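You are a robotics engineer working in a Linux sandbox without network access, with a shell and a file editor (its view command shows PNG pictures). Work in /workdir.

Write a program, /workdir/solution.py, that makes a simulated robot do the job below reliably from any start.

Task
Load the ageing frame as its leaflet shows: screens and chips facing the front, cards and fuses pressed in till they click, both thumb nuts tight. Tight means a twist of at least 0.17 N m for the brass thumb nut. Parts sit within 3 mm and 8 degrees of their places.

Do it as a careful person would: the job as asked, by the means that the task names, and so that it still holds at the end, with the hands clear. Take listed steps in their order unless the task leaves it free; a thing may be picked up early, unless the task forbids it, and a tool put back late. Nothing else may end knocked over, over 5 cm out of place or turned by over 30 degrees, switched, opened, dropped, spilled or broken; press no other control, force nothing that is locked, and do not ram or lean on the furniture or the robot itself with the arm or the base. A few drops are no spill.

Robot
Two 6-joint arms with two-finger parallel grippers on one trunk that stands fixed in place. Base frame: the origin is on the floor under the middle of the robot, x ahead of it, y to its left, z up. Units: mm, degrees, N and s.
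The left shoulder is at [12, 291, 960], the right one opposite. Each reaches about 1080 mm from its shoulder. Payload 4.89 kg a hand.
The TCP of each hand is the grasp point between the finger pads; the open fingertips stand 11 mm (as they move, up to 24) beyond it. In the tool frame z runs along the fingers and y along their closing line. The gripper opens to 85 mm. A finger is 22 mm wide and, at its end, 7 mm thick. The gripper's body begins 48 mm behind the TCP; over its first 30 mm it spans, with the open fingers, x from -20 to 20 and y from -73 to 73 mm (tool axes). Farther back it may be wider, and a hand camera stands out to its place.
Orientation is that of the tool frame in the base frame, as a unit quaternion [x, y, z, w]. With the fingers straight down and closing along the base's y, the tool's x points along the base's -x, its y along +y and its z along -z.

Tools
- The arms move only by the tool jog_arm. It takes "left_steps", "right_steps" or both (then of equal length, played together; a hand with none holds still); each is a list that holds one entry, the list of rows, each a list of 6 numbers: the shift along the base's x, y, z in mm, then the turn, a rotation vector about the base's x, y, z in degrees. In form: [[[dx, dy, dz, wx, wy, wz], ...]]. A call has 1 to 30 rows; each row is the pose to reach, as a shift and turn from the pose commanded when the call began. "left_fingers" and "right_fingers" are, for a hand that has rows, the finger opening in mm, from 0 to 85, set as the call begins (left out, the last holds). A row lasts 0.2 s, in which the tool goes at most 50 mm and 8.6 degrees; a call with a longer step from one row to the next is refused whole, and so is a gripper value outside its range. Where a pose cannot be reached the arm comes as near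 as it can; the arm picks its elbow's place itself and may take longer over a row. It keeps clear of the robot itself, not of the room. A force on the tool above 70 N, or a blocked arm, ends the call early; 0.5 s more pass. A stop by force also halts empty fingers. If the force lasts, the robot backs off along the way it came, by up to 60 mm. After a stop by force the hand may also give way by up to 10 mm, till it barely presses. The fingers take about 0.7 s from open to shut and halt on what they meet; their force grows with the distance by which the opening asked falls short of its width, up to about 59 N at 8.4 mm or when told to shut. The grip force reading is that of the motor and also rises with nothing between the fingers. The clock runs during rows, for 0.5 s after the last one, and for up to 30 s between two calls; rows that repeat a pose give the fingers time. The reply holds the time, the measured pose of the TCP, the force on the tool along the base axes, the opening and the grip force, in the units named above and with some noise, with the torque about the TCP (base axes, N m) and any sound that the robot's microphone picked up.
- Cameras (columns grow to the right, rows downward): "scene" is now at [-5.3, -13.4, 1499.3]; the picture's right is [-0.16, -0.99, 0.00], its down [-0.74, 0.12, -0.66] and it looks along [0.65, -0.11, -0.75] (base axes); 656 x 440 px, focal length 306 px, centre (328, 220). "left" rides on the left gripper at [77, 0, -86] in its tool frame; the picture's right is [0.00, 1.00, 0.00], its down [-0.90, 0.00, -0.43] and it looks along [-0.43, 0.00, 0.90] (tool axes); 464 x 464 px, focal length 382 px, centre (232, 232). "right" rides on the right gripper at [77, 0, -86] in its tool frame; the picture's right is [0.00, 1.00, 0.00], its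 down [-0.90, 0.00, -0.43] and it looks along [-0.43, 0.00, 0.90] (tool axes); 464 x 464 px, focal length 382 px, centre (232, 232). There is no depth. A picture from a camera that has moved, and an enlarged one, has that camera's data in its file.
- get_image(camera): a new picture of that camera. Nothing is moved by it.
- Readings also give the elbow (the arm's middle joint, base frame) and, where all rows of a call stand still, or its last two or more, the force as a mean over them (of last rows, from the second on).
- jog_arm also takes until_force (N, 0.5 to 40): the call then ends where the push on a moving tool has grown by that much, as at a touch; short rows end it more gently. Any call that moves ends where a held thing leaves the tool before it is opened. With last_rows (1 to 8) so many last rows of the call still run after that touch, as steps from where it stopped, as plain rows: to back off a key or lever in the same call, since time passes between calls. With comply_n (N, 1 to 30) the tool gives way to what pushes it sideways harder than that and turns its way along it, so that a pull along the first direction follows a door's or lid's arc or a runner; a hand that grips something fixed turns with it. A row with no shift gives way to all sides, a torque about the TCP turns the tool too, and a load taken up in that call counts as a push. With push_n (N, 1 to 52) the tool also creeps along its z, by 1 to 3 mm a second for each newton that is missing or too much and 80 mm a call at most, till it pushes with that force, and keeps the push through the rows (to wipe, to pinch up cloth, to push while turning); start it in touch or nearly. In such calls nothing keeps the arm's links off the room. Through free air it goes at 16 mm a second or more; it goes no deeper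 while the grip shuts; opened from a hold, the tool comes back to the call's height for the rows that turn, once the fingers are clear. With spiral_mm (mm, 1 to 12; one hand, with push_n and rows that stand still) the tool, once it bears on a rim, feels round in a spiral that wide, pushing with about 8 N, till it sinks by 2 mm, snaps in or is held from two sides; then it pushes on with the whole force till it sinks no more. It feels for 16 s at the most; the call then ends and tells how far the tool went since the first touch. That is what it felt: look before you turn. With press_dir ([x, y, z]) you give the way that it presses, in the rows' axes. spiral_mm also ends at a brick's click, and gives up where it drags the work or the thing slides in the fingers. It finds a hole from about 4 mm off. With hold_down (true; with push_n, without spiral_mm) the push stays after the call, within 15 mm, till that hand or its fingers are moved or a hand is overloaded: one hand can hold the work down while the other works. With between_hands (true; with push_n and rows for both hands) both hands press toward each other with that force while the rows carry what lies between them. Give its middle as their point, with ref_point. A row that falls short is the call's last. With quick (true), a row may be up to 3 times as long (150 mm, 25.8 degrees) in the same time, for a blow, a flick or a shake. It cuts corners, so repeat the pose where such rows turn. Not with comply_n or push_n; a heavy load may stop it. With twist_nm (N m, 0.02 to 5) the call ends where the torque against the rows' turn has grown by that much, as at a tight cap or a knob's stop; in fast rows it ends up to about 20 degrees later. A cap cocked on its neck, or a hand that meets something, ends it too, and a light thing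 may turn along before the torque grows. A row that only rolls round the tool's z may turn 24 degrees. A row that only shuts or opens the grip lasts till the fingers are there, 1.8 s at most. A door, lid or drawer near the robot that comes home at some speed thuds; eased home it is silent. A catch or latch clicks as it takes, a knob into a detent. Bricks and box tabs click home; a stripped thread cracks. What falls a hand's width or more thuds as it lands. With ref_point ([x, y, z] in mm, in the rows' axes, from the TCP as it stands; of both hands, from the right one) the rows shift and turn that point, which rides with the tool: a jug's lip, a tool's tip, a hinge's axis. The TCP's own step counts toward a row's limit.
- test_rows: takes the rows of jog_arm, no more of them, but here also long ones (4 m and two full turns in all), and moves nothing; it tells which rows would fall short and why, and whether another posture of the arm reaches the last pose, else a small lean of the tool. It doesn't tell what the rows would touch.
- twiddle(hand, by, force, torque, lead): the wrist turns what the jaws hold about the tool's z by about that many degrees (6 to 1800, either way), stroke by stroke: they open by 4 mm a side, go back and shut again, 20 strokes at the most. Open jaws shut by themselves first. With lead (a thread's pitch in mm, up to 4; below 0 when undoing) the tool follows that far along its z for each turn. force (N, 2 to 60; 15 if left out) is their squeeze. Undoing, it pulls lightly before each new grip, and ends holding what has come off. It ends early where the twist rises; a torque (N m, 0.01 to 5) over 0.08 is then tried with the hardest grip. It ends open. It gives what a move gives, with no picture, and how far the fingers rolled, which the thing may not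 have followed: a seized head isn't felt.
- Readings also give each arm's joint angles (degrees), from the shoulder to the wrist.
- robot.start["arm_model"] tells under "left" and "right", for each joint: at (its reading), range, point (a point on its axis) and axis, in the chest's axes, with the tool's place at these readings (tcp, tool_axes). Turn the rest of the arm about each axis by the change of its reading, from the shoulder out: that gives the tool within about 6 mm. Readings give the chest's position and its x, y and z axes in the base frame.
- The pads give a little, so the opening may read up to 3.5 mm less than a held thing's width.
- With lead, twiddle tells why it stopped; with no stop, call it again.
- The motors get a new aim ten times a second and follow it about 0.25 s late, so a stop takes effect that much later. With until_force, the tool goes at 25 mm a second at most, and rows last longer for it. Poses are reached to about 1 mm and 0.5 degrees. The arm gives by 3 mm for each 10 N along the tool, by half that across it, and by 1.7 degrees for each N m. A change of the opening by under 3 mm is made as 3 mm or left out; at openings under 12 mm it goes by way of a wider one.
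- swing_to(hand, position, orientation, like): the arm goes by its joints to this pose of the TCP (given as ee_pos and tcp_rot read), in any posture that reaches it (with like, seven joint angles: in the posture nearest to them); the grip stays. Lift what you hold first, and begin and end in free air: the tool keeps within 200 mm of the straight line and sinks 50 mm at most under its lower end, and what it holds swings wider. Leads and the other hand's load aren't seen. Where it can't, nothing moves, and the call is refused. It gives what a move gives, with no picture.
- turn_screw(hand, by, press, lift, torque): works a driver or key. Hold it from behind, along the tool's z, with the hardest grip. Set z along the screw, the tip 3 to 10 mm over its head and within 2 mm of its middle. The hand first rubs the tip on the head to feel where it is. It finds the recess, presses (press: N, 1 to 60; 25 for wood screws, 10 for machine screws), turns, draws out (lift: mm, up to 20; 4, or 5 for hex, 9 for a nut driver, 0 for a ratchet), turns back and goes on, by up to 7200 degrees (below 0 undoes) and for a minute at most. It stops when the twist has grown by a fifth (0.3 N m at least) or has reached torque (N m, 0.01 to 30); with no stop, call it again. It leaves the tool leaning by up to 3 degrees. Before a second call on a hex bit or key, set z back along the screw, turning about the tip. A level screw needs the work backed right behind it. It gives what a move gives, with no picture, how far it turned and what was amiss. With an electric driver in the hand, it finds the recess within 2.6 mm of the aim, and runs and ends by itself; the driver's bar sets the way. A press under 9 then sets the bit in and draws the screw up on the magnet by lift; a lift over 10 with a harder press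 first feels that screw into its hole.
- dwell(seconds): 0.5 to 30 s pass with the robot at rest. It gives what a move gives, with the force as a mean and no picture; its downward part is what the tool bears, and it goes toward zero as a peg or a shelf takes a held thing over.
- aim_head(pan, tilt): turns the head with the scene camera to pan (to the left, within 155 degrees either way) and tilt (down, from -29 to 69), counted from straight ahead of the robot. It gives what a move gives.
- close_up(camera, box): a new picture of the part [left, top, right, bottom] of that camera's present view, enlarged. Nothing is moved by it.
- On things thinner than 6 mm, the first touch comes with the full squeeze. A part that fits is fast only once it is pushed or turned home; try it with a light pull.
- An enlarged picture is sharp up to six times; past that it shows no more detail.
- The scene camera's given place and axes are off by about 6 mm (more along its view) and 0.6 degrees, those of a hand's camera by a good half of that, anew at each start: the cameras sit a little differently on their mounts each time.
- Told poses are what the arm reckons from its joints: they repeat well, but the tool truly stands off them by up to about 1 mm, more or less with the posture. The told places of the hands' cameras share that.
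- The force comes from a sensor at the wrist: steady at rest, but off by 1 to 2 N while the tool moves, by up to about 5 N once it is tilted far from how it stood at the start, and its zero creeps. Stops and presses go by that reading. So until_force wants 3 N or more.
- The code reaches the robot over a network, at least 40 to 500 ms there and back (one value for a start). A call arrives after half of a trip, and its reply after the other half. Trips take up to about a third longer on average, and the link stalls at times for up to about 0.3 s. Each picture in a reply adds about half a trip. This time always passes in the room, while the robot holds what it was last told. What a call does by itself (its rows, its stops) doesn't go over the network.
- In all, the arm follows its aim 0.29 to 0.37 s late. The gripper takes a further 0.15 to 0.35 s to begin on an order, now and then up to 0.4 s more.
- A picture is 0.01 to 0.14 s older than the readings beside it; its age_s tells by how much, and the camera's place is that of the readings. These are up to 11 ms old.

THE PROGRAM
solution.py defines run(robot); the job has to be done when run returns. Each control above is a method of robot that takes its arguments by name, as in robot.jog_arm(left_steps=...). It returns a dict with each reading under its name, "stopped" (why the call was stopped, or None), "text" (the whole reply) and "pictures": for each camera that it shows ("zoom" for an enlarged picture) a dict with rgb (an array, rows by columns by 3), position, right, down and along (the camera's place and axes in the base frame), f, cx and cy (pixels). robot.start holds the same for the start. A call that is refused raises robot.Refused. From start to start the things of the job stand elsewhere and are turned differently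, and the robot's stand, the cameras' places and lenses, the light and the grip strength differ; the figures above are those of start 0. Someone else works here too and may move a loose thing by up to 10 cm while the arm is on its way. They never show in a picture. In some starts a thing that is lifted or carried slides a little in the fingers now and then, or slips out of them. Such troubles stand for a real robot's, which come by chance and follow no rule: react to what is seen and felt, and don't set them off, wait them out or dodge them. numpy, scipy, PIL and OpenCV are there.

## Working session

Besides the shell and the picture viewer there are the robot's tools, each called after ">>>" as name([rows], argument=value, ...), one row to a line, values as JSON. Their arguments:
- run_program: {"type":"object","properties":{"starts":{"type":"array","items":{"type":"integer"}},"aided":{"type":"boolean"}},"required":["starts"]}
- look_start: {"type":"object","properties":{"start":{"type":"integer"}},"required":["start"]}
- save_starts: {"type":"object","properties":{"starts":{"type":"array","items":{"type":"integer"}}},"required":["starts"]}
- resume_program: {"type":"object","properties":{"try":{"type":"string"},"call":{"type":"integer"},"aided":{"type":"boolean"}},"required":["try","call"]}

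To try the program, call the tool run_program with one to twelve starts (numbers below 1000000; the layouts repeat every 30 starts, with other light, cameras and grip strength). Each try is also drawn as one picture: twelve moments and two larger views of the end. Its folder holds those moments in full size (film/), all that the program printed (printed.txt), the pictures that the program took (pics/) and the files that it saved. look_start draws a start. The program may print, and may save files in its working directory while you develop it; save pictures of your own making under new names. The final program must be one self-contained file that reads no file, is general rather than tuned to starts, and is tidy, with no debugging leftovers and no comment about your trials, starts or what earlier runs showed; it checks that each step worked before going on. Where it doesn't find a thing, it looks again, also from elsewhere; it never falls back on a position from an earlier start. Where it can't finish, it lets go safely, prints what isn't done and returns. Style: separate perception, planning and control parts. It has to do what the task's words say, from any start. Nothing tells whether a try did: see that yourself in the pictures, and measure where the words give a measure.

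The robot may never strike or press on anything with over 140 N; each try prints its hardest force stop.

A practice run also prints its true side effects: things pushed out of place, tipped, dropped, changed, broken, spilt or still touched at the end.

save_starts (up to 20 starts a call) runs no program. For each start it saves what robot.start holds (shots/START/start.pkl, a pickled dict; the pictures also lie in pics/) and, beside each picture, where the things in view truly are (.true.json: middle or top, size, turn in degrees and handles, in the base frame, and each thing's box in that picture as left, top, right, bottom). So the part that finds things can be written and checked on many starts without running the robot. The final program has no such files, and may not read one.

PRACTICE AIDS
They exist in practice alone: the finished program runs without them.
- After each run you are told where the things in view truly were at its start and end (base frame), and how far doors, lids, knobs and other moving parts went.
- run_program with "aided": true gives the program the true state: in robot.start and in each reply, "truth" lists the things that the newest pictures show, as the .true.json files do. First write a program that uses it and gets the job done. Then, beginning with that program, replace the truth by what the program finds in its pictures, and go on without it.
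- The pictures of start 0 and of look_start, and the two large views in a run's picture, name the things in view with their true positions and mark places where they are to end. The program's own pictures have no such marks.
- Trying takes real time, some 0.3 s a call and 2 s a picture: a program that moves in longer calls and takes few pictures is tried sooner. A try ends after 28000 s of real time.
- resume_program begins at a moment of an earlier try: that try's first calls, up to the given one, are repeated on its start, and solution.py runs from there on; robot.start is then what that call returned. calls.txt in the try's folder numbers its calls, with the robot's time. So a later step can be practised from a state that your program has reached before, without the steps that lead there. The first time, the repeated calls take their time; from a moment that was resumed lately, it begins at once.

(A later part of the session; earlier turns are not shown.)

>>> run_program(starts=[63,102,103,104,105,106,107,108,109,110,111,120], aided=true)

```text
start 63: the program ran to its end; ended at 1788 s after 620 calls; force stops 0; side effects: none; picture: runs/031_start63/film.png
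truly, at the start (base frame, mm): brown module cradle middle [531.0, 3.0, 766.0], turned 134.0 degrees; burn-in display middle [423.0, -120.0, 774.0], turned -45.0 degrees; brown module cradle middle [576.0, 42.0, 766.0], turned 138.0 degrees; burn-in display middle [447.0, -96.0, 774.0], turned -45.0 degrees; brown module cradle middle [395.0, -37.0, 766.0], turned 36.0 degrees; burn-in display middle [471.0, -72.0, 774.0], turned -45.0 degrees; brown module cradle middle [610.0, 126.0, 766.0], turned -58.0 degrees; burn-in display middle [495.0, -48.0, 774.0], turned -45.0 degrees; red clamp bar middle [773.0, -39.0, 744.0], turned 139.0 degrees; purple blade fuse middle [728.0, -425.0, 755.0], turned -45.0 degrees; green driver card middle [848.0, -323.0, 766.0], turned -45.0 degrees; purple blade fuse middle [784.0, -460.0, 743.0], turned 64.0 degrees; green driver card middle [872.0, -299.0, 766.0], turned -45.0 degrees; purple blade fuse middle [781.0, -402.0, 745.0], turned 169.0 degrees; green driver card middle [920.0, -251.0, 766.0], turned -45.0 degrees; purple blade fuse middle [800.0, -353.0, 755.0], turned -45.0 degrees
truly, at the end (base frame, mm): brown module cradle middle [684.0, -282.0, 794.0], turned -45.0 degrees; burn-in display middle [718.0, -249.0, 804.0], turned -45.0 degrees; brown module cradle middle [621.0, -152.0, 794.0], turned -45.0 degrees; burn-in display middle [621.0, -152.0, 804.0], turned -45.0 degrees; brown module cradle middle [587.0, -186.0, 794.0], turned -45.0 degrees; burn-in display middle [684.0, -282.0, 804.0], turned -45.0 degrees; brown module cradle middle [718.0, -248.0, 794.0], turned -45.0 degrees; burn-in display middle [589.0, -185.0, 804.0], turned -45.0 degrees; red clamp bar middle [729.0, -141.0, 817.0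], turned 135.0 degrees; purple blade fuse middle [772.0, -240.0, 779.0], turned 135.0 degrees; green driver card middle [769.0, -180.0, 790.0], turned -45.0 degrees; green driver card middle [800.0, -212.0, 790.0], turned -45.0 degrees; blue pattern card middle [667.0, -79.0, 790.0], turned -45.0 degrees; brass thumb nut middle [635.0, -47.0, 828.0], turned -23.0 degrees; brass thumb nut middle [823.0, -235.0, 828.0], turned -53.0 degrees
The frame is loaded.

start 102: the program ran to its end; ended at 1317 s after 497 calls; force stops 0; side effects: none; picture: runs/031_start102/film.png
truly, at the start (base frame, mm): brown module cradle middle [532.0, 13.0, 766.0], turned -49.0 degrees; burn-in display middle [423.0, -120.0, 774.0], turned -45.0 degrees; brown module cradle middle [556.0, 52.0, 766.0], turned -49.0 degrees; burn-in display middle [447.0, -96.0, 774.0], turned -45.0 degrees; brown module cradle middle [622.0, 63.0, 766.0], turned -41.0 degrees; burn-in display middle [471.0, -72.0, 774.0], turned -45.0 degrees; brown module cradle middle [693.0, 197.0, 766.0], turned 32.0 degrees; burn-in display middle [495.0, -48.0, 774.0], turned -45.0 degrees; red clamp bar middle [783.0, -86.0, 744.0], turned -53.0 degrees; purple blade fuse middle [728.0, -425.0, 755.0], turned -45.0 degrees; green driver card middle [848.0, -323.0, 766.0], turned -45.0 degrees; purple blade fuse middle [752.0, -401.0, 755.0], turned -45.0 degrees; green driver card middle [872.0, -299.0, 766.0], turned -45.0 degrees; purple blade fuse middle [776.0, -377.0, 755.0], turned -45.0 degrees; green driver card middle [920.0, -251.0, 766.0], turned -45.0 degrees; purple blade fuse middle [800.0, -353.0, 755.0], turned -45.0 degrees
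truly, at the end (base frame, mm): brown module cradle middle [684.0, -282.0, 794.0], turned -45.0 degrees; burn-in display middle [718.0, -248.0, 804.0], turned -45.0 degrees; brown module cradle middle [588.0, -185.0, 794.0], turned -45.0 degrees; burn-in display middle [622.0, -152.0, 804.0], turned -45.0 degrees; brown module cradle middle [621.0, -152.0, 794.0], turned -45.0 degrees; burn-in display middle [684.0, -282.0, 804.0], turned -45.0 degrees; brown module cradle middle [718.0, -248.0, 794.0], turned -45.0 degrees; burn-in display middle [588.0, -185.0, 804.0], turned -45.0 degrees; red clamp bar middle [730.0, -141.0, 817.0], turned -45.0 degrees; purple blade fuse middle [678.0, -147.0, 780.0], turned -45.0 degrees; green driver card middle [769.0, -180.0, 790.0], turned -45.0 degrees; purple blade fuse middle [709.0, -178.0, 779.0], turned -45.0 degrees; green driver card middle [737.0, -149.0, 790.0], turned -45.0 degrees; purple blade fuse middle [741.0, -209.0, 779.0], turned -45.0 degrees; green driver card middle [706.0, -118.0, 790.0], turned -45.0 degrees; purple blade fuse middle [772.0, -240.0, 779.0], turned -45.0 degrees
The frame is loaded.

start 103: the program ran to its end; ended at 1747 s after 638 calls; force stops 0; side effects: none; picture: runs/031_start103/film.png
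truly, at the start (base frame, mm): brown module cradle middle [547.0, 47.0, 766.0], turned -37.0 degrees; burn-in display middle [458.0, -85.0, 774.0], turned -45.0 degrees; brown module cradle middle [617.0, 111.0, 766.0], turned -76.0 degrees; burn-in display middle [482.0, -61.0, 774.0], turned -45.0 degrees; brown module cradle middle [801.0, 251.0, 766.0], turned -131.0 degrees; burn-in display middle [506.0, -37.0, 774.0], turned -45.0 degrees; brown module cradle middle [703.0, 243.0, 766.0], turned 58.0 degrees; burn-in display middle [530.0, -13.0, 774.0], turned -45.0 degrees; red clamp bar middle [825.0, -72.0, 744.0], turned -50.0 degrees; purple blade fuse middle [767.0, -370.0, 747.0], turned 133.0 degrees; green driver card middle [883.0, -288.0, 766.0], turned -45.0 degrees; purple blade fuse middle [787.0, -366.0, 755.0], turned -45.0 degrees; green driver card middle [907.0, -264.0, 766.0], turned -45.0 degrees; purple blade fuse middle [811.0, -342.0, 755.0], turned -45.0 degrees; green driver card middle [955.0, -216.0, 766.0], turned -45.0 degrees; purple blade fuse middle [835.0, -317.0, 755.0], turned -45.0 degrees
truly, at the end (base frame, mm): brown module cradle middle [719.0, -247.0, 794.0], turned -45.0 degrees; burn-in display middle [753.0, -213.0, 804.0], turned -45.0 degrees; brown module cradle middle [752.0, -213.0, 794.0], turned -45.0 degrees; burn-in display middle [657.0, -117.0, 804.0], turned -45.0 degrees; brown module cradle middle [623.0, -151.0, 794.0], turned -45.0 degrees; burn-in display middle [719.0, -248.0, 804.0], turned -45.0 degrees; brown module cradle middle [657.0, -117.0, 794.0], turned -45.0 degrees; burn-in display middle [623.0, -151.0, 804.0], turned -45.0 degrees; red clamp bar middle [764.0, -105.0, 817.0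], turned -45.0 degrees; purple blade fuse middle [807.0, -205.0, 779.0], turned 135.0 degrees; green driver card middle [773.0, -114.0, 790.0], turned -45.0 degrees; purple blade fuse middle [714.0, -111.0, 779.0], turned -45.0 degrees; green driver card middle [742.0, -83.0, 790.0], turned -45.0 degrees; purple blade fuse middle [745.0, -142.0, 779.0], turned -45.0 degrees; green driver card middle [804.0, -145.0, 790.0], turned -45.0 degrees; purple blade fuse middle [776.0, -173.0, 779.0], turned -45.0 degrees
thumb nut 1: the fingers didn't get hold of it
cradle 2: it slipped out of the fingers
The frame is loaded.

start 104: the program ran to its end; ended at 1300 s after 508 calls; force stops 0; side effects: none; picture: runs/031_start104/film.png
truly, at the start (base frame, mm): brown module cradle middle [520.0, 83.0, 766.0], turned -51.0 degrees; burn-in display middle [423.0, -50.0, 774.0], turned -45.0 degrees; brown module cradle middle [570.0, 103.0, 766.0], turned -53.0 degrees; burn-in display middle [447.0, -25.0, 774.0], turned -45.0 degrees; brown module cradle middle [618.0, 155.0, 766.0], turned -44.0 degrees; burn-in display middle [471.0, -1.0, 774.0], turned -45.0 degrees; brown module cradle middle [647.0, 193.0, 766.0], turned 145.0 degrees; burn-in display middle [495.0, 23.0, 774.0], turned -45.0 degrees; red clamp bar middle [791.0, 2.0, 744.0], turned -48.0 degrees; purple blade fuse middle [728.0, -354.0, 755.0], turned -45.0 degrees; green driver card middle [848.0, -253.0, 766.0], turned -45.0 degrees; purple blade fuse middle [752.0, -330.0, 755.0], turned -45.0 degrees; green driver card middle [872.0, -229.0, 766.0], turned -45.0 degrees; purple blade fuse middle [776.0, -306.0, 755.0], turned -45.0 degrees; green driver card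 middle [920.0, -181.0, 766.0], turned -45.0 degrees; purple blade fuse middle [800.0, -282.0, 755.0], turned -45.0 degrees
truly, at the end (base frame, mm): brown module cradle middle [587.0, -115.0, 794.0], turned -45.0 degrees; burn-in display middle [717.0, -178.0, 804.0], turned -45.0 degrees; brown module cradle middle [621.0, -81.0, 794.0], turned -45.0 degrees; burn-in display middle [622.0, -81.0, 804.0], turned -45.0 degrees; brown module cradle middle [717.0, -177.0, 794.0], turned -45.0 degrees; burn-in display middle [684.0, -211.0, 804.0], turned -45.0 degrees; brown module cradle middle [683.0, -211.0, 794.0], turned -45.0 degrees; burn-in display middle [588.0, -115.0, 804.0], turned -45.0 degrees; red clamp bar middle [729.0, -69.0, 817.0], turned -45.0 degrees; purple blade fuse middle [678.0, -76.0, 779.0], turned -45.0 degrees; green driver card middle [769.0, -110.0, 790.0], turned -45.0 degrees; purple blade fuse middle [709.0, -107.0, 779.0], turned -45.0 degrees; green driver card middle [737.0, -79.0, 790.0], turned -45.0 degrees; purple blade fuse middle [741.0, -138.0, 779.0], turned -45.0 degrees; green driver card middle [706.0, -48.0, 790.0], turned -45.0 degrees; purple blade fuse middle [772.0, -169.0, 779.0], turned -45.0 degrees
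The frame is loaded.

start 105: the program ran to its end; ended at 1457 s after 532 calls; force stops 0; side effects: none; picture: runs/031_start105/film.png
truly, at the start (base frame, mm): brown module cradle middle [512.0, 31.0, 766.0], turned -44.0 degrees; burn-in display middle [387.0, -85.0, 774.0], turned -45.0 degrees; brown module cradle middle [530.0, 75.0, 766.0], turned -46.0 degrees; burn-in display middle [411.0, -61.0, 774.0], turned -45.0 degrees; brown module cradle middle [559.0, 135.0, 766.0], turned -42.0 degrees; burn-in display middle [435.0, -37.0, 774.0], turned -45.0 degrees; brown module cradle middle [653.0, 257.0, 766.0], turned 77.0 degrees; burn-in display middle [460.0, -13.0, 774.0], turned -45.0 degrees; red clamp bar middle [792.0, -45.0, 744.0], turned -48.0 degrees; purple blade fuse middle [692.0, -390.0, 755.0], turned -45.0 degrees; green driver card middle [812.0, -288.0, 766.0], turned -45.0 degrees; purple blade fuse middle [716.0, -366.0, 755.0], turned -45.0 degrees; green driver card middle [836.0, -264.0, 766.0], turned -45.0 degrees; purple blade fuse middle [732.0, -321.0, 745.0], turned -98.0 degrees; green driver card middle [884.0, -216.0, 766.0], turned -45.0 degrees; purple blade fuse middle [764.0, -318.0, 755.0], turned -45.0 degrees
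truly, at the end (base frame, mm): brown module cradle middle [552.0, -150.0, 794.0], turned -45.0 degrees; burn-in display middle [683.0, -213.0, 804.0], turned -45.0 degrees; brown module cradle middle [648.0, -246.0, 794.0], turned -45.0 degrees; burn-in display middle [587.0, -117.0, 804.0], turned -45.0 degrees; brown module cradle middle [586.0, -116.0, 794.0], turned -45.0 degrees; burn-in display middle [649.0, -246.0, 804.0], turned -45.0 degrees; brown module cradle middle [682.0, -213.0, 794.0], turned -45.0 degrees; burn-in display middle [552.0, -151.0, 804.0], turned -45.0 degrees; red clamp bar middle [694.0, -105.0, 817.0], turned -45.0 degrees; purple blade fuse middle [643.0, -111.0, 779.0], turned -45.0 degrees; green driver card middle [671.0, -83.0, 790.0], turned -45.0 degrees; purple blade fuse middle [674.0, -143.0, 779.0], turned -45.0 degrees; green driver card middle [733.0, -145.0, 790.0], turned -45.0 degrees; purple blade fuse middle [736.0, -205.0, 779.0], turned 135.0 degrees; green driver card middle [702.0, -114.0, 790.0], turned -45.0 degrees; purple blade fuse middle [705.0, -174.0, 779.0], turned -45.0 degrees
The frame is loaded.

start 106: the program ran to its end; ended at 1731 s after 593 calls; force stops 0; side effects: none; picture: runs/031_start106/film.png
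truly, at the start (base frame, mm): brown module cradle middle [557.0, 107.0, 766.0], turned -40.0 degrees; burn-in display middle [458.0, -14.0, 774.0], turned -45.0 degrees; brown module cradle middle [589.0, 143.0, 766.0], turned -52.0 degrees; burn-in display middle [482.0, 10.0, 774.0], turned -45.0 degrees; brown module cradle middle [618.0, 214.0, 766.0], turned 133.0 degrees; burn-in display middle [506.0, 34.0, 774.0], turned -45.0 degrees; brown module cradle middle [675.0, 240.0, 766.0], turned -46.0 degrees; burn-in display middle [530.0, 58.0, 774.0], turned -45.0 degrees; red clamp bar middle [838.0, 41.0, 744.0], turned -44.0 degrees; purple blade fuse middle [763.0, -319.0, 755.0], turned -45.0 degrees; green driver card middle [883.0, -217.0, 766.0], turned -45.0 degrees; purple blade fuse middle [711.0, -289.0, 743.0], turned -136.0 degrees; green driver card middle [907.0, -193.0, 766.0], turned -45.0 degrees; purple blade fuse middle [811.0, -271.0, 755.0], turned -45.0 degrees; green driver card middle [955.0, -145.0, 766.0], turned -45.0 degrees; purple blade fuse middle [835.0, -247.0, 755.0], turned -45.0 degrees
truly, at the end (base frame, mm): brown module cradle middle [622.0, -80.0, 794.0], turned -45.0 degrees; burn-in display middle [753.0, -142.0, 804.0], turned -45.0 degrees; brown module cradle middle [657.0, -46.0, 794.0], turned -45.0 degrees; burn-in display middle [657.0, -46.0, 804.0], turned -45.0 degrees; brown module cradle middle [719.0, -176.0, 794.0], turned -45.0 degrees; burn-in display middle [719.0, -176.0, 804.0], turned -45.0 degrees; brown module cradle middle [753.0, -142.0, 794.0], turned -45.0 degrees; burn-in display middle [623.0, -80.0, 804.0], turned -45.0 degrees; red clamp bar middle [765.0, -34.0, 817.0],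 turned -45.0 degrees; purple blade fuse middle [714.0, -41.0, 779.0], turned -45.0 degrees; green driver card middle [773.0, -43.0, 790.0], turned -45.0 degrees; purple blade fuse middle [807.0, -134.0, 779.0], turned 135.0 degrees; green driver card middle [742.0, -12.0, 790.0], turned -45.0 degrees; purple blade fuse middle [745.0, -72.0, 779.0], turned -45.0 degrees; green driver card middle [804.0, -74.0, 790.0], turned -45.0 degrees; purple blade fuse middle [776.0, -103.0, 779.0], turned -45.0 degrees
thumb nut 1: the fingers didn't get hold of it
The frame is loaded.

start 107: the program ran to its end; ended at 1258 s after 492 calls; force stops 0; side effects: none; picture: runs/031_start107/film.png
truly, at the start (base frame, mm): brown module cradle middle [554.0, 66.0, 766.0], turned -46.0 degrees; burn-in display middle [423.0, -49.0, 774.0], turned -45.0 degrees; brown module cradle middle [565.0, 129.0, 766.0], turned -44.0 degrees; burn-in display middle [447.0, -25.0, 774.0], turned -45.0 degrees; brown module cradle middle [636.0, 131.0, 766.0], turned -60.0 degrees; burn-in display middle [471.0, -1.0, 774.0], turned -45.0 degrees; brown module cradle middle [714.0, 300.0, 766.0], turned 42.0 degrees; burn-in display middle [495.0, 23.0, 774.0], turned -45.0 degrees; red clamp bar middle [797.0, -24.0, 744.0], turned -44.0 degrees; purple blade fuse middle [728.0, -354.0, 755.0], turned -45.0 degrees; green driver card middle [848.0, -253.0, 766.0], turned -45.0 degrees; purple blade fuse middle [752.0, -330.0, 755.0], turned -45.0 degrees; green driver card middle [872.0, -228.0, 766.0], turned -45.0 degrees; purple blade fuse middle [776.0, -306.0, 755.0], turned -45.0 degrees; green driver card middle [920.0, -180.0, 766.0], turned -45.0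 degrees; purple blade fuse middle [800.0, -282.0, 755.0], turned -45.0 degrees
truly, at the end (base frame, mm): brown module cradle middle [621.0, -81.0, 794.0], turned -45.0 degrees; burn-in display middle [718.0, -177.0, 804.0], turned -45.0 degrees; brown module cradle middle [718.0, -177.0, 794.0], turned -45.0 degrees; burn-in display middle [622.0, -81.0, 804.0], turned -45.0 degrees; brown module cradle middle [684.0, -211.0, 794.0], turned -45.0 degrees; burn-in display middle [685.0, -211.0, 804.0], turned -45.0 degrees; brown module cradle middle [587.0, -115.0, 794.0], turned -45.0 degrees; burn-in display middle [588.0, -116.0, 804.0], turned -45.0 degrees; red clamp bar middle [729.0, -70.0, 817.0], turned -45.0 degrees; purple blade fuse middle [678.0, -75.0, 779.0], turned -45.0 degrees; green driver card middle [769.0, -110.0, 790.0], turned -45.0 degrees; purple blade fuse middle [709.0, -107.0, 779.0], turned -45.0 degrees; green driver card middle [738.0, -78.0, 790.0], turned -45.0 degrees; purple blade fuse middle [741.0, -138.0, 779.0], turned -45.0 degrees; green driver card middle [706.0, -47.0, 790.0], turned -45.0 degrees; purple blade fuse middle [772.0, -169.0, 779.0], turned -45.0 degrees
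The frame is loaded.

start 108: the program ran to its end; ended at 1290 s after 507 calls; force stops 0; side effects: none; picture: runs/031_start108/film.png
truly, at the start (base frame, mm): brown module cradle middle [555.0, -22.0, 766.0], turned -36.0 degrees; burn-in display middle [458.0, -156.0, 774.0], turned -45.0 degrees; brown module cradle middle [601.0, 4.0, 766.0], turned -46.0 degrees; burn-in display middle [482.0, -132.0, 774.0], turned -45.0 degrees; brown module cradle middle [636.0, 38.0, 766.0], turned -36.0 degrees; burn-in display middle [506.0, -108.0, 774.0], turned -45.0 degrees; brown module cradle middle [679.0, 146.0, 766.0], turned -161.0 degrees; burn-in display middle [530.0, -83.0, 774.0], turned -45.0 degrees; red clamp bar middle [818.0, -97.0, 744.0], turned 133.0 degrees; purple blade fuse middle [763.0, -460.0, 755.0], turned -45.0 degrees; green driver card middle [883.0, -359.0, 766.0], turned -45.0 degrees; purple blade fuse middle [787.0, -436.0, 755.0], turned -45.0 degrees; green driver card middle [907.0, -335.0, 766.0], turned -45.0 degrees; purple blade fuse middle [811.0, -412.0, 755.0], turned -45.0 degrees; green driver card middle [955.0, -287.0, 766.0], turned -45.0 degrees; purple blade fuse middle [835.0, -388.0, 755.0], turned -45.0 degrees
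truly, at the end (base frame, mm): brown module cradle middle [623.0, -222.0, 794.0], turned -45.0 degrees; burn-in display middle [754.0, -285.0, 804.0], turned -45.0 degrees; brown module cradle middle [656.0, -187.0, 794.0], turned -45.0 degrees; burn-in display middle [656.0, -188.0, 804.0], turned -45.0 degrees; brown module cradle middle [753.0, -284.0, 794.0], turned -45.0 degrees; burn-in display middle [720.0, -319.0, 804.0], turned -45.0 degrees; brown module cradle middle [719.0, -317.0, 794.0], turned -45.0 degrees; burn-in display middle [625.0, -222.0, 804.0], turned -45.0 degrees; red clamp bar middle [765.0, -176.0, 817.0], turned 135.0 degrees; purple blade fuse middle [714.0, -182.0, 779.0], turned -45.0 degrees; green driver card middle [773.0, -185.0, 790.0], turned -45.0 degrees; purple blade fuse middle [745.0, -213.0, 779.0], turned -45.0 degrees; green driver card middle [804.0, -216.0, 790.0], turned -45.0 degrees; purple blade fuse middle [776.0, -244.0, 779.0], turned -45.0 degrees; green driver card middle [742.0, -154.0, 790.0], turned -45.0 degrees; purple blade fuse middle [807.0, -275.0, 779.0], turned -45.0 degrees
cradle 4: the grip doesn't suit
The frame is loaded.

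start 109: the program ran to its end; ended at 1688 s after 598 calls; force stops 0; side effects: none; picture: runs/031_start109/film.png
truly, at the start (base frame, mm): brown module cradle middle [566.0, 110.0, 766.0], turned -43.0 degrees; burn-in display middle [458.0, -14.0, 774.0], turned -45.0 degrees; brown module cradle middle [602.0, 134.0, 766.0], turned -49.0 degrees; burn-in display middle [482.0, 10.0, 774.0], turned -45.0 degrees; brown module cradle middle [635.0, 202.0, 766.0], turned -33.0 degrees; burn-in display middle [506.0, 34.0, 774.0], turned -45.0 degrees; brown module cradle middle [771.0, 133.0, 766.0], turned 132.0 degrees; burn-in display middle [530.0, 58.0, 774.0], turned -45.0 degrees; red clamp bar middle [831.0, 9.0, 744.0], turned -47.0 degrees; purple blade fuse middle [763.0, -319.0, 755.0], turned -45.0 degrees; green driver card middle [883.0, -217.0, 766.0], turned -45.0 degrees; purple blade fuse middle [746.0, -340.0, 745.0], turned -106.0 degrees; green driver card middle [907.0, -193.0, 766.0], turned -45.0 degrees; purple blade fuse middle [771.0, -275.0, 743.0], turned 42.0 degrees; green driver card middle [955.0, -145.0, 766.0], turned -45.0 degrees; purple blade fuse middle [835.0, -247.0, 755.0], turned -45.0 degrees
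truly, at the end (base frame, mm): brown module cradle middle [623.0, -80.0, 794.0], turned -45.0 degrees; burn-in display middle [754.0, -143.0, 804.0], turned -45.0 degrees; brown module cradle middle [657.0, -45.0, 794.0], turned -45.0 degrees; burn-in display middle [657.0, -45.0, 804.0], turned -45.0 degrees; brown module cradle middle [753.0, -142.0, 794.0], turned -45.0 degrees; burn-in display middle [720.0, -177.0, 804.0], turned -45.0 degrees; brown module cradle middle [720.0, -176.0, 794.0], turned -45.0 degrees; burn-in display middle [623.0, -80.0, 804.0], turned -45.0 degrees; red clamp bar middle [765.0, -35.0, 817.0], turned -45.0 degrees; purple blade fuse middle [714.0, -41.0, 779.0], turned -45.0 degrees; green driver card middle [742.0, -12.0, 790.0], turned -45.0 degrees; purple blade fuse middle [807.0, -134.0, 779.0], turned 135.0 degrees; green driver card middle [773.0, -43.0, 790.0], turned -45.0 degrees; purple blade fuse middle [776.0, -103.0, 779.0], turned 135.0 degrees; green driver card middle [804.0, -74.0, 790.0], turned -46.0 degrees; purple blade fuse middle [745.0, -72.0, 779.0], turned -45.0 degrees
fuse 4: the grip doesn't suit
The frame is loaded.

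start 110: the program ran to its end; ended at 1351 s after 539 calls; force stops 0; side effects: none; picture: runs/031_start110/film.png
truly, at the start (base frame, mm): brown module cradle middle [496.0, 29.0, 766.0], turned -51.0 degrees; burn-in display middle [387.0, -85.0, 774.0], turned -45.0 degrees; brown module cradle middle [523.0, 79.0, 766.0], turned -44.0 degrees; burn-in display middle [411.0, -61.0, 774.0], turned -45.0 degrees; brown module cradle middle [572.0, 91.0, 766.0], turned -43.0 degrees; burn-in display middle [435.0, -37.0, 774.0], turned -45.0 degrees; brown module cradle middle [630.0, 238.0, 766.0], turned -129.0 degrees; burn-in display middle [460.0, -13.0, 774.0], turned -45.0 degrees; red clamp bar middle [755.0, -44.0, 744.0], turned -32.0 degrees; purple blade fuse middle [692.0, -390.0, 755.0], turned -45.0 degrees; green driver card middle [812.0, -288.0, 766.0], turned -45.0 degrees; purple blade fuse middle [718.0, -443.0, 743.0], turned 58.0 degrees; green driver card middle [836.0, -264.0, 766.0], turned -45.0 degrees; purple blade fuse middle [740.0, -342.0, 755.0], turned -45.0 degrees; green driver card middle [884.0, -216.0, 766.0], turned -45.0 degrees; purple blade fuse middle [764.0, -318.0, 755.0], turned -45.0 degrees
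truly, at the end (base frame, mm): brown module cradle middle [552.0, -151.0, 794.0], turned -45.0 degrees; burn-in display middle [682.0, -213.0, 804.0], turned -45.0 degrees; brown module cradle middle [682.0, -213.0, 794.0], turned -45.0 degrees; burn-in display middle [586.0, -117.0, 804.0], turned -45.0 degrees; brown module cradle middle [648.0, -247.0, 794.0], turned -45.0 degrees; burn-in display middle [648.0, -247.0, 804.0], turned -45.0 degrees; brown module cradle middle [586.0, -117.0, 794.0], turned -45.0 degrees; burn-in display middle [551.0, -151.0, 804.0], turned -45.0 degrees; red clamp bar middle [694.0, -105.0, 817.0], turned -45.0 degrees; purple blade fuse middle [643.0, -111.0, 779.0], turned -45.0 degrees; green driver card middle [671.0, -83.0, 790.0], turned -45.0 degrees; purple blade fuse middle [736.0, -205.0, 779.0], turned 135.0 degrees; green driver card middle [733.0, -145.0, 790.0], turned -45.0 degrees; purple blade fuse middle [674.0, -142.0, 779.0], turned -45.0 degrees; green driver card middle [702.0, -114.0, 790.0], turned -45.0 degrees; purple blade fuse middle [705.0, -173.0, 779.0], turned -45.0 degrees
The frame is loaded.

start 111: the program ran to its end; ended at 1562 s after 573 calls; force stops 0; side effects: none; picture: runs/031_start111/film.png
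truly, at the start (base frame, mm): brown module cradle middle [638.0, 51.0, 766.0], turned -47.0 degrees; burn-in display middle [529.0, -85.0, 774.0], turned -45.0 degrees; brown module cradle middle [679.0, 82.0, 766.0], turned -46.0 degrees; burn-in display middle [553.0, -61.0, 774.0], turned -45.0 degrees; brown module cradle middle [720.0, 107.0, 766.0], turned -42.0 degrees; burn-in display middle [577.0, -37.0, 774.0], turned -45.0 degrees; brown module cradle middle [742.0, 146.0, 766.0], turned -47.0 degrees; burn-in display middle [601.0, -13.0, 774.0], turned -45.0 degrees; red clamp bar middle [896.0, -61.0, 744.0], turned -48.0 degrees; purple blade fuse middle [834.0, -390.0, 755.0], turned -45.0 degrees; green driver card middle [954.0, -288.0, 766.0], turned -45.0 degrees; purple blade fuse middle [858.0, -366.0, 755.0], turned -45.0 degrees; green driver card middle [978.0, -264.0, 766.0], turned -45.0 degrees; purple blade fuse middle [882.0, -342.0, 755.0], turned -45.0 degrees; green driver card middle [1026.0, -216.0, 766.0], turned -45.0 degrees; purple blade fuse middle [906.0, -318.0, 755.0], turned -45.0 degrees
truly, at the end (base frame, mm): brown module cradle middle [790.0, -247.0, 794.0], turned -45.0 degrees; burn-in display middle [823.0, -214.0, 804.0], turned -45.0 degrees; brown module cradle middle [727.0, -117.0, 794.0], turned -45.0 degrees; burn-in display middle [728.0, -117.0, 804.0], turned -45.0 degrees; brown module cradle middle [823.0, -213.0, 794.0], turned -45.0 degrees; burn-in display middle [693.0, -151.0, 804.0], turned -45.0 degrees; brown module cradle middle [693.0, -151.0, 794.0], turned -45.0 degrees; burn-in display middle [790.0, -247.0, 804.0], turned -45.0 degrees; red clamp bar middle [835.0, -105.0, 817.0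], turned -45.0 degrees; purple blade fuse middle [784.0, -111.0, 779.0], turned -45.0 degrees; green driver card middle [812.0, -83.0, 790.0], turned -45.0 degrees; purple blade fuse middle [815.0, -142.0, 779.0], turned -45.0 degrees; green driver card middle [844.0, -114.0, 790.0], turned -45.0 degrees; purple blade fuse middle [847.0, -174.0, 779.0], turned -45.0 degrees; green driver card middle [875.0, -145.0, 790.0], turned -45.0 degrees; purple blade fuse middle [878.0, -205.0, 779.0], turned -45.0 degrees
driver card 3: it doesn't lie as it was last seen
driver card 4: it doesn't lie as it was last seen
The frame is loaded.

start 120: the program ran to its end; ended at 1734 s after 608 calls; force stops 0; side effects: none; picture: runs/031_start120/film.png
truly, at the start (base frame, mm): brown module cradle middle [517.0, -243.0, 766.0], turned 160.0 degrees; burn-in display middle [423.0, -120.0, 774.0], turned -45.0 degrees; brown module cradle middle [563.0, 57.0, 766.0], turned -47.0 degrees; burn-in display middle [447.0, -96.0, 774.0], turned -45.0 degrees; brown module cradle middle [671.0, 185.0, 766.0], turned 90.0 degrees; burn-in display middle [471.0, -72.0, 774.0], turned -45.0 degrees; brown module cradle middle [643.0, 98.0, 766.0], turned -47.0 degrees; burn-in display middle [495.0, -48.0, 774.0], turned -45.0 degrees; red clamp bar middle [767.0, -87.0, 744.0], turned -46.0 degrees; purple blade fuse middle [693.0, -394.0, 743.0], turned 154.0 degrees; green driver card middle [848.0, -323.0, 766.0], turned -45.0 degrees; purple blade fuse middle [779.0, -467.0, 743.0], turned -172.0 degrees; green driver card middle [872.0, -299.0, 766.0], turned -45.0 degrees; purple blade fuse middle [757.0, -383.0, 747.0], turned -42.0 degrees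; green driver card middle [920.0, -251.0, 766.0], turned -45.0 degrees; purple blade fuse middle [800.0, -353.0, 755.0], turned -45.0 degrees
truly, at the end (base frame, mm): brown module cradle middle [587.0, -186.0, 794.0], turned -45.0 degrees; burn-in display middle [718.0, -249.0, 804.0], turned -45.0 degrees; brown module cradle middle [683.0, -282.0, 794.0], turned -45.0 degrees; burn-in display middle [622.0, -152.0, 804.0], turned -45.0 degrees; brown module cradle middle [717.0, -248.0, 794.0], turned -45.0 degrees; burn-in display middle [685.0, -282.0, 804.0], turned -45.0 degrees; brown module cradle middle [621.0, -152.0, 794.0], turned -45.0 degrees; burn-in display middle [587.0, -186.0, 804.0], turned -45.0 degrees; red clamp bar middle [730.0, -141.0, 817.0], turned -45.0 degrees; purple blade fuse middle [741.0, -209.0, 779.0], turned 135.0 degrees; green driver card middle [769.0, -180.0, 790.0], turned -45.0 degrees; purple blade fuse middle [709.0, -178.0, 779.0], turned 135.0 degrees; green driver card middle [737.0, -149.0, 790.0], turned -45.0 degrees; purple blade fuse middle [772.0, -240.0, 779.0], turned 135.0 degrees; green driver card middle [706.0, -118.0, 790.0], turned -45.0 degrees; purple blade fuse middle [678.0, -147.0, 779.0], turned -45.0 degrees
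The frame is loaded.
```

```bash
cd /workdir && cat lg.sh && for d in runs/031_*; do echo "$d snaps $(grep -c 'snap' $d/log.txt) tight $(grep -c 'torque asked' $d/log.txt) mish $(grep -c MISHAP $d/log.txt) left $(grep -c 'left the tool' $d/log.txt)"; done; grep -n "MISHAP" runs/031_start103/log.txt runs/031_start106/log.txt runs/031_start108/log.txt runs/031_start109/log.txt runs/031_start111/log.txt | cut -c1-200
```

```text
#!/bin/bash
# lg.sh run:start from to [width]: the log between two calls; Q=1 leaves out the robot's calls
r=${1%%:*}; s=${1##*:}; [ "$r" = "$1" ] && s='*'
awk -v a=$2 -v b=$3 '{n=substr($1,2)+0; if ($1 ~ /^\[/ && n>=a && n<=b) print}' /workdir/runs/$(printf %03d $r)_start$s/log.txt | ( [ -n "$Q" ] && grep -v '\]  *> ' || cat ) | sed 's/jog_arm //; s/\(right\|left\)_fingers/f/; s/\.00\b//g; s/  */ /g; s/press_dir:(0, 0, -1)//' | cut -c1-${4:-200}
runs/031_start102 snaps 9 tight 4 mish 0 left 0
runs/031_start103 snaps 9 tight 4 mish 2 left 1
runs/031_start104 snaps 9 tight 4 mish 0 left 0
runs/031_start105 snaps 9 tight 4 mish 0 left 0
runs/031_start106 snaps 9 tight 4 mish 1 left 0
runs/031_start107 snaps 9 tight 4 mish 0 left 0
runs/031_start108 snaps 9 tight 4 mish 1 left 0
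runs/031_start109 snaps 9 tight 4 mish 1 left 0
runs/031_start110 snaps 9 tight 4 mish 0 left 0
runs/031_start111 snaps 9 tight 4 mish 2 left 0
runs/031_start120 snaps 9 tight 4 mish 0 left 0
runs/031_start63 snaps 9 tight 4 mish 0 left 0
runs/031_start103/log.txt:532:[322 670s] MISHAP thumb nut 1 the fingers didn't get hold of it
runs/031_start103/log.txt:662:[412 1175s] MISHAP cradle 2 it slipped out of the fingers
runs/031_start106/log.txt:604:[352 840s] MISHAP thumb nut 1 the fingers didn't get hold of it
runs/031_start108/log.txt:618:[380 1041s] MISHAP cradle 4 the grip doesn't suit
runs/031_start109/log.txt:466:[272 632s] MISHAP fuse 4 the grip doesn't suit
runs/031_start111/log.txt:216:[120 285s] MISHAP driver card 3 it doesn't lie as it was last seen
runs/031_start111/log.txt:297:[170 398s] MISHAP driver card 4 it doesn't lie as it was last seen
```

```bash
cd /workdir && ./lg.sh 31:103 310 335 230; echo; ./lg.sh 31:106 340 365 230
```

```text
[310 647s] > r 1 {f:26} [ 763.7 -104.9 835.9] F [0.1 0. 0.8] M [ 0.01 -0.02 0.01] w 25.90 g 0.10 
[311 649s] > r 6 {} [ 763.8 -104.9 861.3] F [0.3 0.7 0.4] M [-0.11 0.02 0.01] w 25.90 g 0 
[312 652s] > r 9 {f:85} [ 764.4 -105.6 1027.4] F [0.4 0.9 0.3] M [-0.12 0.02 0.01] w 85 g 0.10 
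[313 652s] seated [ -0.07 63.24 44.46 0.3 -0.02 179.79] 0.96 (([-0.47 63.42 49.09], (813, 821), -45, 0))
[313 652s] MOVE thumb nut 1 seat right ((0, 0, 4.50), 0, 0, 5, , ) 0.06 from [ 61.22 -139.7 -28. -0. 0. 45.43]
[314 656s] > r 12 {f:85} [ 663.6 -291.9 823.5] F [0.3 0.6 0.8] M [-0.08 0.02 0. ] w 85 g 0.10 
[315 656s] inspect thumb nut 0 [ 61.71 -140.26 -27.99 -0. 0. 45.9 ] moved [-0.05 -0.74 0.01 -0. 0. 0.48] 0.98 162
[316 659s] > r 6 {f:33} [ 663.9 -293.1 797.6] F [0.2 0.4 1. ] M [-0.05 0. 0.01] w 33.20 g 0.20 
[317 661s] > r 3 {} [ 663.9 -293. 798.7] F [0.3 0.2 1. ] M [-0.03 0.01 0.01] w 33.20 g 0.20 
[317 661s] settle [ 0.11 -0.02 -0.47 -0. 0.11 0.12]
[318 663s] > r 7 {until_force:4} [ 663.6 -292.9 774. ] F [0.4 0.4 0.6] M [-0.07 0.03 0.01] w 33.20 g 0.10 
[319 665s] > r 6 {until_force:4} [ 664.2 -293. 767.9] F [0. 0.7 0.9] M [-0.12 -0.03 0.01] w 33.20 g 0 
[320 667s] > r 1 {f:0} [ 664.2 -293. 767.9] F [0. 0.7 0.9] M [-0.11 -0.02 0.02] w 0 g 31.50 
[320 667s] take -0.33 0 [ 0.19 -0.02 -0.33] [-0. 0.11 -0.12]
[321 668s] > r 1 {f:33} [ 664.2 -293. 767.9] F [0. 0.6 0.9] M [-0.1 -0.03 0.01] w 32.90 g 0 
[322 670s] > r 6 {} [ 664.1 -292.9 792.9] F [0.4 0.1 0.4] M [-0.03 0.04 0. ] w 32.90 g 0.10 
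[322 670s] MISHAP thumb nut 1 the fingers didn't get hold of it
[322 670s] MOVE thumb nut 1 seat right ((0, 0, 4.50), 30, 0, 5, , ) 0.07 from [ -82.87 -147.19 -28. 0. -0. 45.14]
[323 674s] > r 11 {f:85} [ 557.2 -196. 823.2] F [0. 0.1 1.2] M [-0.02 -0.04 0.01] w 85 g 0 
[324 674s] inspect thumb nut 0 [ -82.81 -147.8 -27.99 0. 0. 44.3 ] moved [-0.39 -0.47 0.01 0. 0. -0.84] 1 152
[325 677s] > r 6 {f:33} [ 556.3 -195.8 798.5] F [ 0.2 -0.1 1.3] M [-0.01 0. 0.02] w 33.20 g 0.10 
[326 679s] > r 3 {} [ 556.1 -196.3 798.2] F [0.2 0.1 0.4] M [-0.03 0.01 0. ] w 33.20 g 0 
[326 679s] settle [ 0.36 0.09 0.03 0.17 -0.19 -0.01]
[327 680s] > r 3 {} [ 557. -196.6 798. ] F [-0.1 0.3 0.6] M [-0.06 -0.05 -0.01] w 33.20 g 0.10 
[327 680s] settle [-0.54 0.39 0.23 0.11 0.03 -0.01]
[328 681s] > r 3 {} [ 556.9 -196.6 797.9] F [0.6 0.6 0.8] M [-0.1 0.06 0. ] w 33.20 g 0.10 
[328 681s] settle [-0.44 0.39 0.33 0.14 -0.08 -0.23]
[329 684s] > r 6 {until_force:4} [ 556.9 -196.7 774.4] F [-0.1 0.4 1. ] M [-0.08 -0.04 0.01] w 33.20 g 0.20 
[330 686s] > r 7 {until_force:4} [ 556.9 -196.5 768.1] F [0.4 0.3 1.1] M [-0.05 0.01 0. ] w 33.20 g 0 
[331 687s] > r 1 {f:0} [ 556.9 -196.5 768.2] F [0.4 0.9 1.1] M [-0.1 0.05 0. ] w 22.40 g 41.50 
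[331 687s] take -0.13 22.40 [ 0.24 0.47 -0.03] [-0.08 -0.14 0.23]
[332 689s] > r 5 {} [ 556.8 -196.5 782.2] F [ 0.1 0.4 -0.3] M [-0.07 -0.02 -0.01] w 22.40 g 41.80 
[333 694s] > r 16 {} [669.8 -10.7 867.2] F [-0.2 0.6 0.5] M [-0.1 -0.06 0.02] w 22.40 g 41.70 
[335 694s] as taken [ 0.06 -0. -0.04 0.01 -0.08 0. 0.08 0. -0.11 -0.05] 0.96 114 62.23
[335 694s] slid [ 0.53 -0. -0.6 -0.01 -0.62 0. 0.07 -0. -0.1 -0.1 ] 0.96 115 65.31
[335 694s] in hand [ 0.06 -0. -0.04 0.01 -0.08 0. 0.08 0. -0.11 -0.05] 0.96 114 truth ()

[340 814s] > r 6 {} [766.9 -37.3 863.2] F [ 0.2 0. -0.1] M [ 0. 0.01 -0.02] w 26.10 g 0.10 
[341 817s] > r 9 {f:85} [ 765.3 -35.6 1027.4] F [ 0.6 -0.5 -0.2] M [ 0.06 0.09 -0.01] w 84.70 g 0.10 
[342 817s] seated [ 0. 63.59 44.49 -0.05 -0.01 0.15] 1 (([-1.53 64.38 49.08], (813, 821), -45, 0))
[342 817s] MOVE thumb nut 1 seat right ((0, 0, 4.50), 0, 0, 5, , ) 0.05 from [ 84.03 -160.34 -28. -0. 0. 45.58]
[343 822s] > r 13 {f:85} [ 666. -253.1 823.3] F [ 0.6 -0.5 0.5] M [0.07 0.08 0.01] w 84.70 g 0.10 
[344 822s] inspect thumb nut 0 [ 83.99 -160.02 -27.98 0. -0. 45.01] moved [ 0.2 0.26 0.02 -0. -0. -0.56] 1 162
[345 826s] > r 6 {f:33} [ 666.5 -253. 798.5] F [ 0.7 -0.5 0.6] M [0.06 0.1 0.02] w 33.10 g 0.10 
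[346 828s] > r 3 {} [ 666.5 -253.3 798.7] F [0.6 0.1 0.9] M [-0.02 0.07 0. ] w 33.10 g 0.10 
[346 828s] settle [ 0.09 0.26 -0.46 0.23 0.34 -0.39]
[347 830s] > r 3 {} [ 666.5 -252.8 798. ] F [ 0.1 -0.2 0.4] M [0.02 0.01 0.01] w 33.10 g 0 
[347 830s] settle [ 0.09 -0.24 0.24 -0.11 0. -0.27]
[348 832s] > r 6 {until_force:4} [ 666.8 -253. 773.5] F [0.5 0. 0.9] M [-0.01 0.06 0.01] w 33.10 g 0.10 
[349 834s] > r 6 {until_force:4} [ 666.5 -252.9 768.6] F [ 0.7 -0.4 1. ] M [0.05 0.11 0.01] w 33.10 g 0.10 
[350 836s] > r 1 {f:0} [ 666.6 -252.9 768.6] F [0.8 0. 1.3] M [0.01 0.1 0.02] w 0 g 56.10 
[350 836s] take 0.36 0 [ 0.02 -0.14 0.37] [-0.34 0. 0.27]
[351 838s] > r 1 {f:33} [ 666.6 -252.8 768.6] F [ 1.3 -0.2 1.5] M [0.02 0.18 0.01] w 32.80 g 0.10 
[352 840s] > r 6 {} [ 666.6 -252.9 793.7] F [ 0.4 -0.3 -0.3] M [0.04 0.05 0. ] w 32.80 g 0 
[352 840s] MISHAP thumb nut 1 the fingers didn't get hold of it
[352 840s] MOVE thumb nut 1 seat right ((0, 0, 4.50), 30, 0, 5, , ) 0.06 from [ 17.75 -136.49 -28. 0. 0. 45.22]
[353 844s] > r 10 {f:85} [ 636.5 -189.1 823.3] F [ 0.3 -0.2 1. ] M [0.03 0.05 0.02] w 85.30 g 0.10 
[354 844s] inspect thumb nut 0 [ 17.97 -136.05 -27.98 -0. -0. 43.88] moved [ 0.47 0.16 0.02 -0. 0. -1.34] 1 152
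[355 848s] > r 6 {f:33} [ 637.3 -189.6 798.2] F [ 0.6 -0.8 0.9] M [0.09 0.08 0.02] w 32.50 g 0.10 
[356 849s] > r 3 {} [ 637.1 -189.4 798.4] F [ 0.6 -0.4 0.9] M [0.03 0.07 0.01] w 32.50 g 0.20 
[356 849s] settle [-0.18 0.01 -0.16 -0.03 0.11 0. ]
[357 852s] > r 7 {until_force:4} [ 636.9 -189.3 774.4] F [0.6 0. 0.4] M [-0.01 0.11 0.02] w 32.50 g 0.10 
[358 854s] > r 7 {until_force:4} [ 637. -189.2 767.9] F [0.8 0.1 1. ] M [-0.03 0.1 0.01] w 32.50 g 0.10 
[359 856s] > r 1 {f:0} [ 637. -189.2 768.1] F [0.7 0.1 1.1] M [0.02 0.11 0. ] w 23.50 g 76.50 
[359 856s] take -0.34 23.50 [ 0.16 -0.12 -0.14] [-0.03 0.11 -0. ]
[360 858s] > r 5 {} [ 636.7 -189.3 781.3] F [ 0.7 -0.3 -0.4] M [ 0.04 0.09 -0.01] w 23.50 g 76.90 
[361 863s] > r 17 {} [671.7 58.3 867.4] F [0.8 0.1 0.5] M [-0.02 0.1 0.01] w 23.50 g 76.30 
[363 863s] as taken [-0.01 -0.01 -0.09 0.07 -0.07 -0.01 0.27 -0.01 -0.1 -0.02] 0.99 124 68.27
[363 863s] slid [ 0.43 -0.01 -0.68 0.07 -0.32 -0.01 0.3 -0. -0.08 -0.09] 0.99 124 71.20
[363 863s] in hand [-0.01 -0.01 -0.09 0.07 -0.07 -0.01 0.27 -0.01 -0.1 -0.02] 0.99 124 truth ()
[364 869s] > r 3 {} [671.6 58.5 867. ] F [ 0.5 -0.4 -0.3] M [0.04 0.06 0. ] w 23.50 g 76.60 
[364 869s] settle [-0.08 -0.14 0.01 -0.19 -0.31 0.03]
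[364 869s] above [-133.21 63.41 70.99 0.06 0.37 44.97]
[365 871s] > r 2 {until_force:4} [671.6 58.6 862.1] F [ 0.2 -0.1 0.2] M [0. 0.03 0.02] w 23.50 g 76.80 
```

```bash
cd /workdir && Q=1 ./lg.sh 31:103 336 412 170 | grep -v "settle\|as taken\|slid\|above\|contact" | head -40; echo; Q=1 ./lg.sh 31:106 366 400 170 | grep -v "settle\|as taken\|slid\|above\|contact" | head -24
```

```text
[339 767s] twiddle None 3.09 [-132.65 63.43 57.84 0.4 -0.69 -114.2 ]
[341 833s] twiddle None 0.59 [-132.68 63.45 53.94 -0.09 -0.72 -113.58]
[342 868s] twiddle the twist at the wrist rose to the torque asked for 0.04 [-132.75 63.14 53.54 -0.25 -0.17 41.8 ]
[346 874s] seated [-132.75 63.36 53.13 0.02 0.04 45. ] 0.94 ()
[350 883s] any pose thumb nut [-78.] [0.] (0)
[350 883s] any pose thumb nut [-0. -0. -0. -0. -0. -0.] [0. 0. 0. 0. 0. 0.] (0, 0, 0, 0, 0, 0)
[350 883s] study thumb nut 2 [ 61.71 -140.26 -28. 0. -0. 45.9 ] 0 0 ()
[352 891s] any pose thumb nut [-117.] [0.] (0)
[352 891s] any pose thumb nut [-0. -0. -0. -0. -0. -0.] [0. 0. 0. 0. 0. 0.] (0, 0, 0, 0, 0, 0)
[352 891s] study thumb nut 3 [ 61.71 -140.26 -28. 0. -0. 45.9 ] 0 0 ()
[357 902s] found thumb nut [ 138.51 -130.23 -19. ] 0.26 0 score 0.90 0.78
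[357 902s] MOVE thumb nut 2 seat right ((0, 0, 4.50), 0, 0, 5, , ) 0.03 from [ 138.51 -130.23 -28. 0. 0. 45.23]
[359 908s] inspect thumb nut 0 [ 139.34 -130.76 -27.98 -0. -0. 45.57] moved [ 0.21 -0.96 0.02 -0. -0. 0.34] 1 162
[366 922s] take -0.03 22.40 [ 0.76 0.13 -0.03] [-0.11 -0. 0.09]
[370 927s] in hand [ 0. -0. -0.05 0.03 -0.07 0. 0.26 -0.01 -0.05 -0.16] 0.82 119 truth ()
[374 1001s] twiddle None 3.16 [133.18 64.28 57.15 -1.05 0.27 -94.78]
[375 1065s] twiddle None 0.63 [ 133.39 64.28 55.56 0. 0.45 -104.28]
[377 1101s] twiddle the twist at the wrist rose to the torque asked for 0.08 [132.68 63.21 52.95 0.15 0.12 27.6 ]
[381 1108s] seated [133.2 63.28 53.11 -0.03 -0.03 45. ] 0.81 ()
[381 1108s] MOVE cradle 1 seat right ((0, 0, 9), 0, 0, 4, , ) 0.40 from [-256.19 112.2 -28. 0. 0. -31.39]
[383 1112s] facing cradle -1.22 1 0.85 ((-3.35, -4.57))
[383 1112s] inspect cradle 0 [-257.4 112.48 -28.01 -0.01 -0.02 -31.39] moved [-0.66 1.05 -0.01 -0.02 0. 0. ] 1 160
[388 1123s] take -0.51 19.90 [-0.05 -0.59 -0.41] [-0.32 -0.04 -0.23]
[392 1131s] in hand [ 0.09 -0. 0.05 -0.2 -0.08 -0.02 0.08 0.01 0.02 -0.08] 0.98 102 truth (([-0.5 -0.2 -0. ], 0, 0, (784, 837)))
[398 1142s] in hand [-0.06 -0. -0. -0.18 0.04 -0.03 0.11 -0.01 0.03 -0. ] 0.98 102 truth (([0.2 0.1 0.2], 0, 0, (768, 820)))
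[398 1142s] lies at [ 0.22 0.26 -0.15 0.32 -0.37 -0.11]
[402 1152s] seated [ 67.96 -20.65 0. 0.03 -0.16 -0.03] 1 (([ 68.09 -20.75 26.09], (768, 820), -45, 0))
[402 1152s] MOVE cradle 2 seat right ((-25, 0, 9), 0, 0, 4, , ) 1.46 from [-287.16 265.76 -28. -0. 0. 102.69]
[404 1159s] facing cradle -0.97 0.99 0.89 ((-3.28, -4.25))
[404 1159s] inspect cradle 0 [-288.9 265.99 -28.02 0.01 -0.01 103.03] moved [-1.07 1.39 -0.02 0.01 -0.01 0.34] 0.99 160
[409 1169s] take 0.79 19.90 [0.01 0.3 0.79] [ 0.21 -0.14 0.11]
[412 1175s] MISHAP cradle 2 it slipped out of the fingers

[367 941s] twiddle None 2.98 [-133.18 64.14 57. 0.46 0.48 -104.78]
[368 1005s] twiddle None 0.48 [-133.08 63.42 55.39 0.47 -0.18 -104.43]
[370 1041s] twiddle the twist at the wrist rose to the torque asked for 0 [-133.18 63.43 53.59 0.56 -0.87 41.3 ]
[374 1048s] seated [-132.86 63.5 53.24 0.05 0.07 45. ] 0.93 ()
[378 1059s] any pose thumb nut [-78.] [0.] (0)
[378 1059s] any pose thumb nut [-0. -0. -0. -0. -0. -0.] [0. 0. 0. 0. 0. 0.] (0, 0, 0, 0, 0, 0)
[378 1059s] study thumb nut 2 [ 83.99 -160.02 -28. 0. 0. 45.01] 0 0 ()
[380 1068s] any pose thumb nut [-117.] [0.] (0)
[380 1068s] any pose thumb nut [-0. -0. -0. -0. -0. -0.] [0. 0. 0. 0. 0. 0.] (0, 0, 0, 0, 0, 0)
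[380 1068s] study thumb nut 3 [ 83.99 -160.02 -28. 0. 0. 45.01] 0 0 ()
[385 1079s] found thumb nut [ 151.39 -129.53 -19. ] 0.52 0 score 0.89 0.78
[385 1079s] MOVE thumb nut 2 seat right ((0, 0, 4.50), 0, 0, 5, , ) 0.03 from [ 151.39 -129.53 -28. -0. 0. 45.57]
[387 1088s] inspect thumb nut 0 [ 151.35 -129.4 -27.98 -0. 0. 45.66] moved [0.06 0.12 0.02 0. 0. 0.09] 0.99 162
[394 1104s] take 0.16 23.50 [ 0.56 -0.28 0.36] [-0. -0. -0.03]
[398 1110s] in hand [ 0.73 -0. -1.15 0.08 -0.18 0. 0.24 0.01 -0.02 0.13] 0.86 133 truth ()
```

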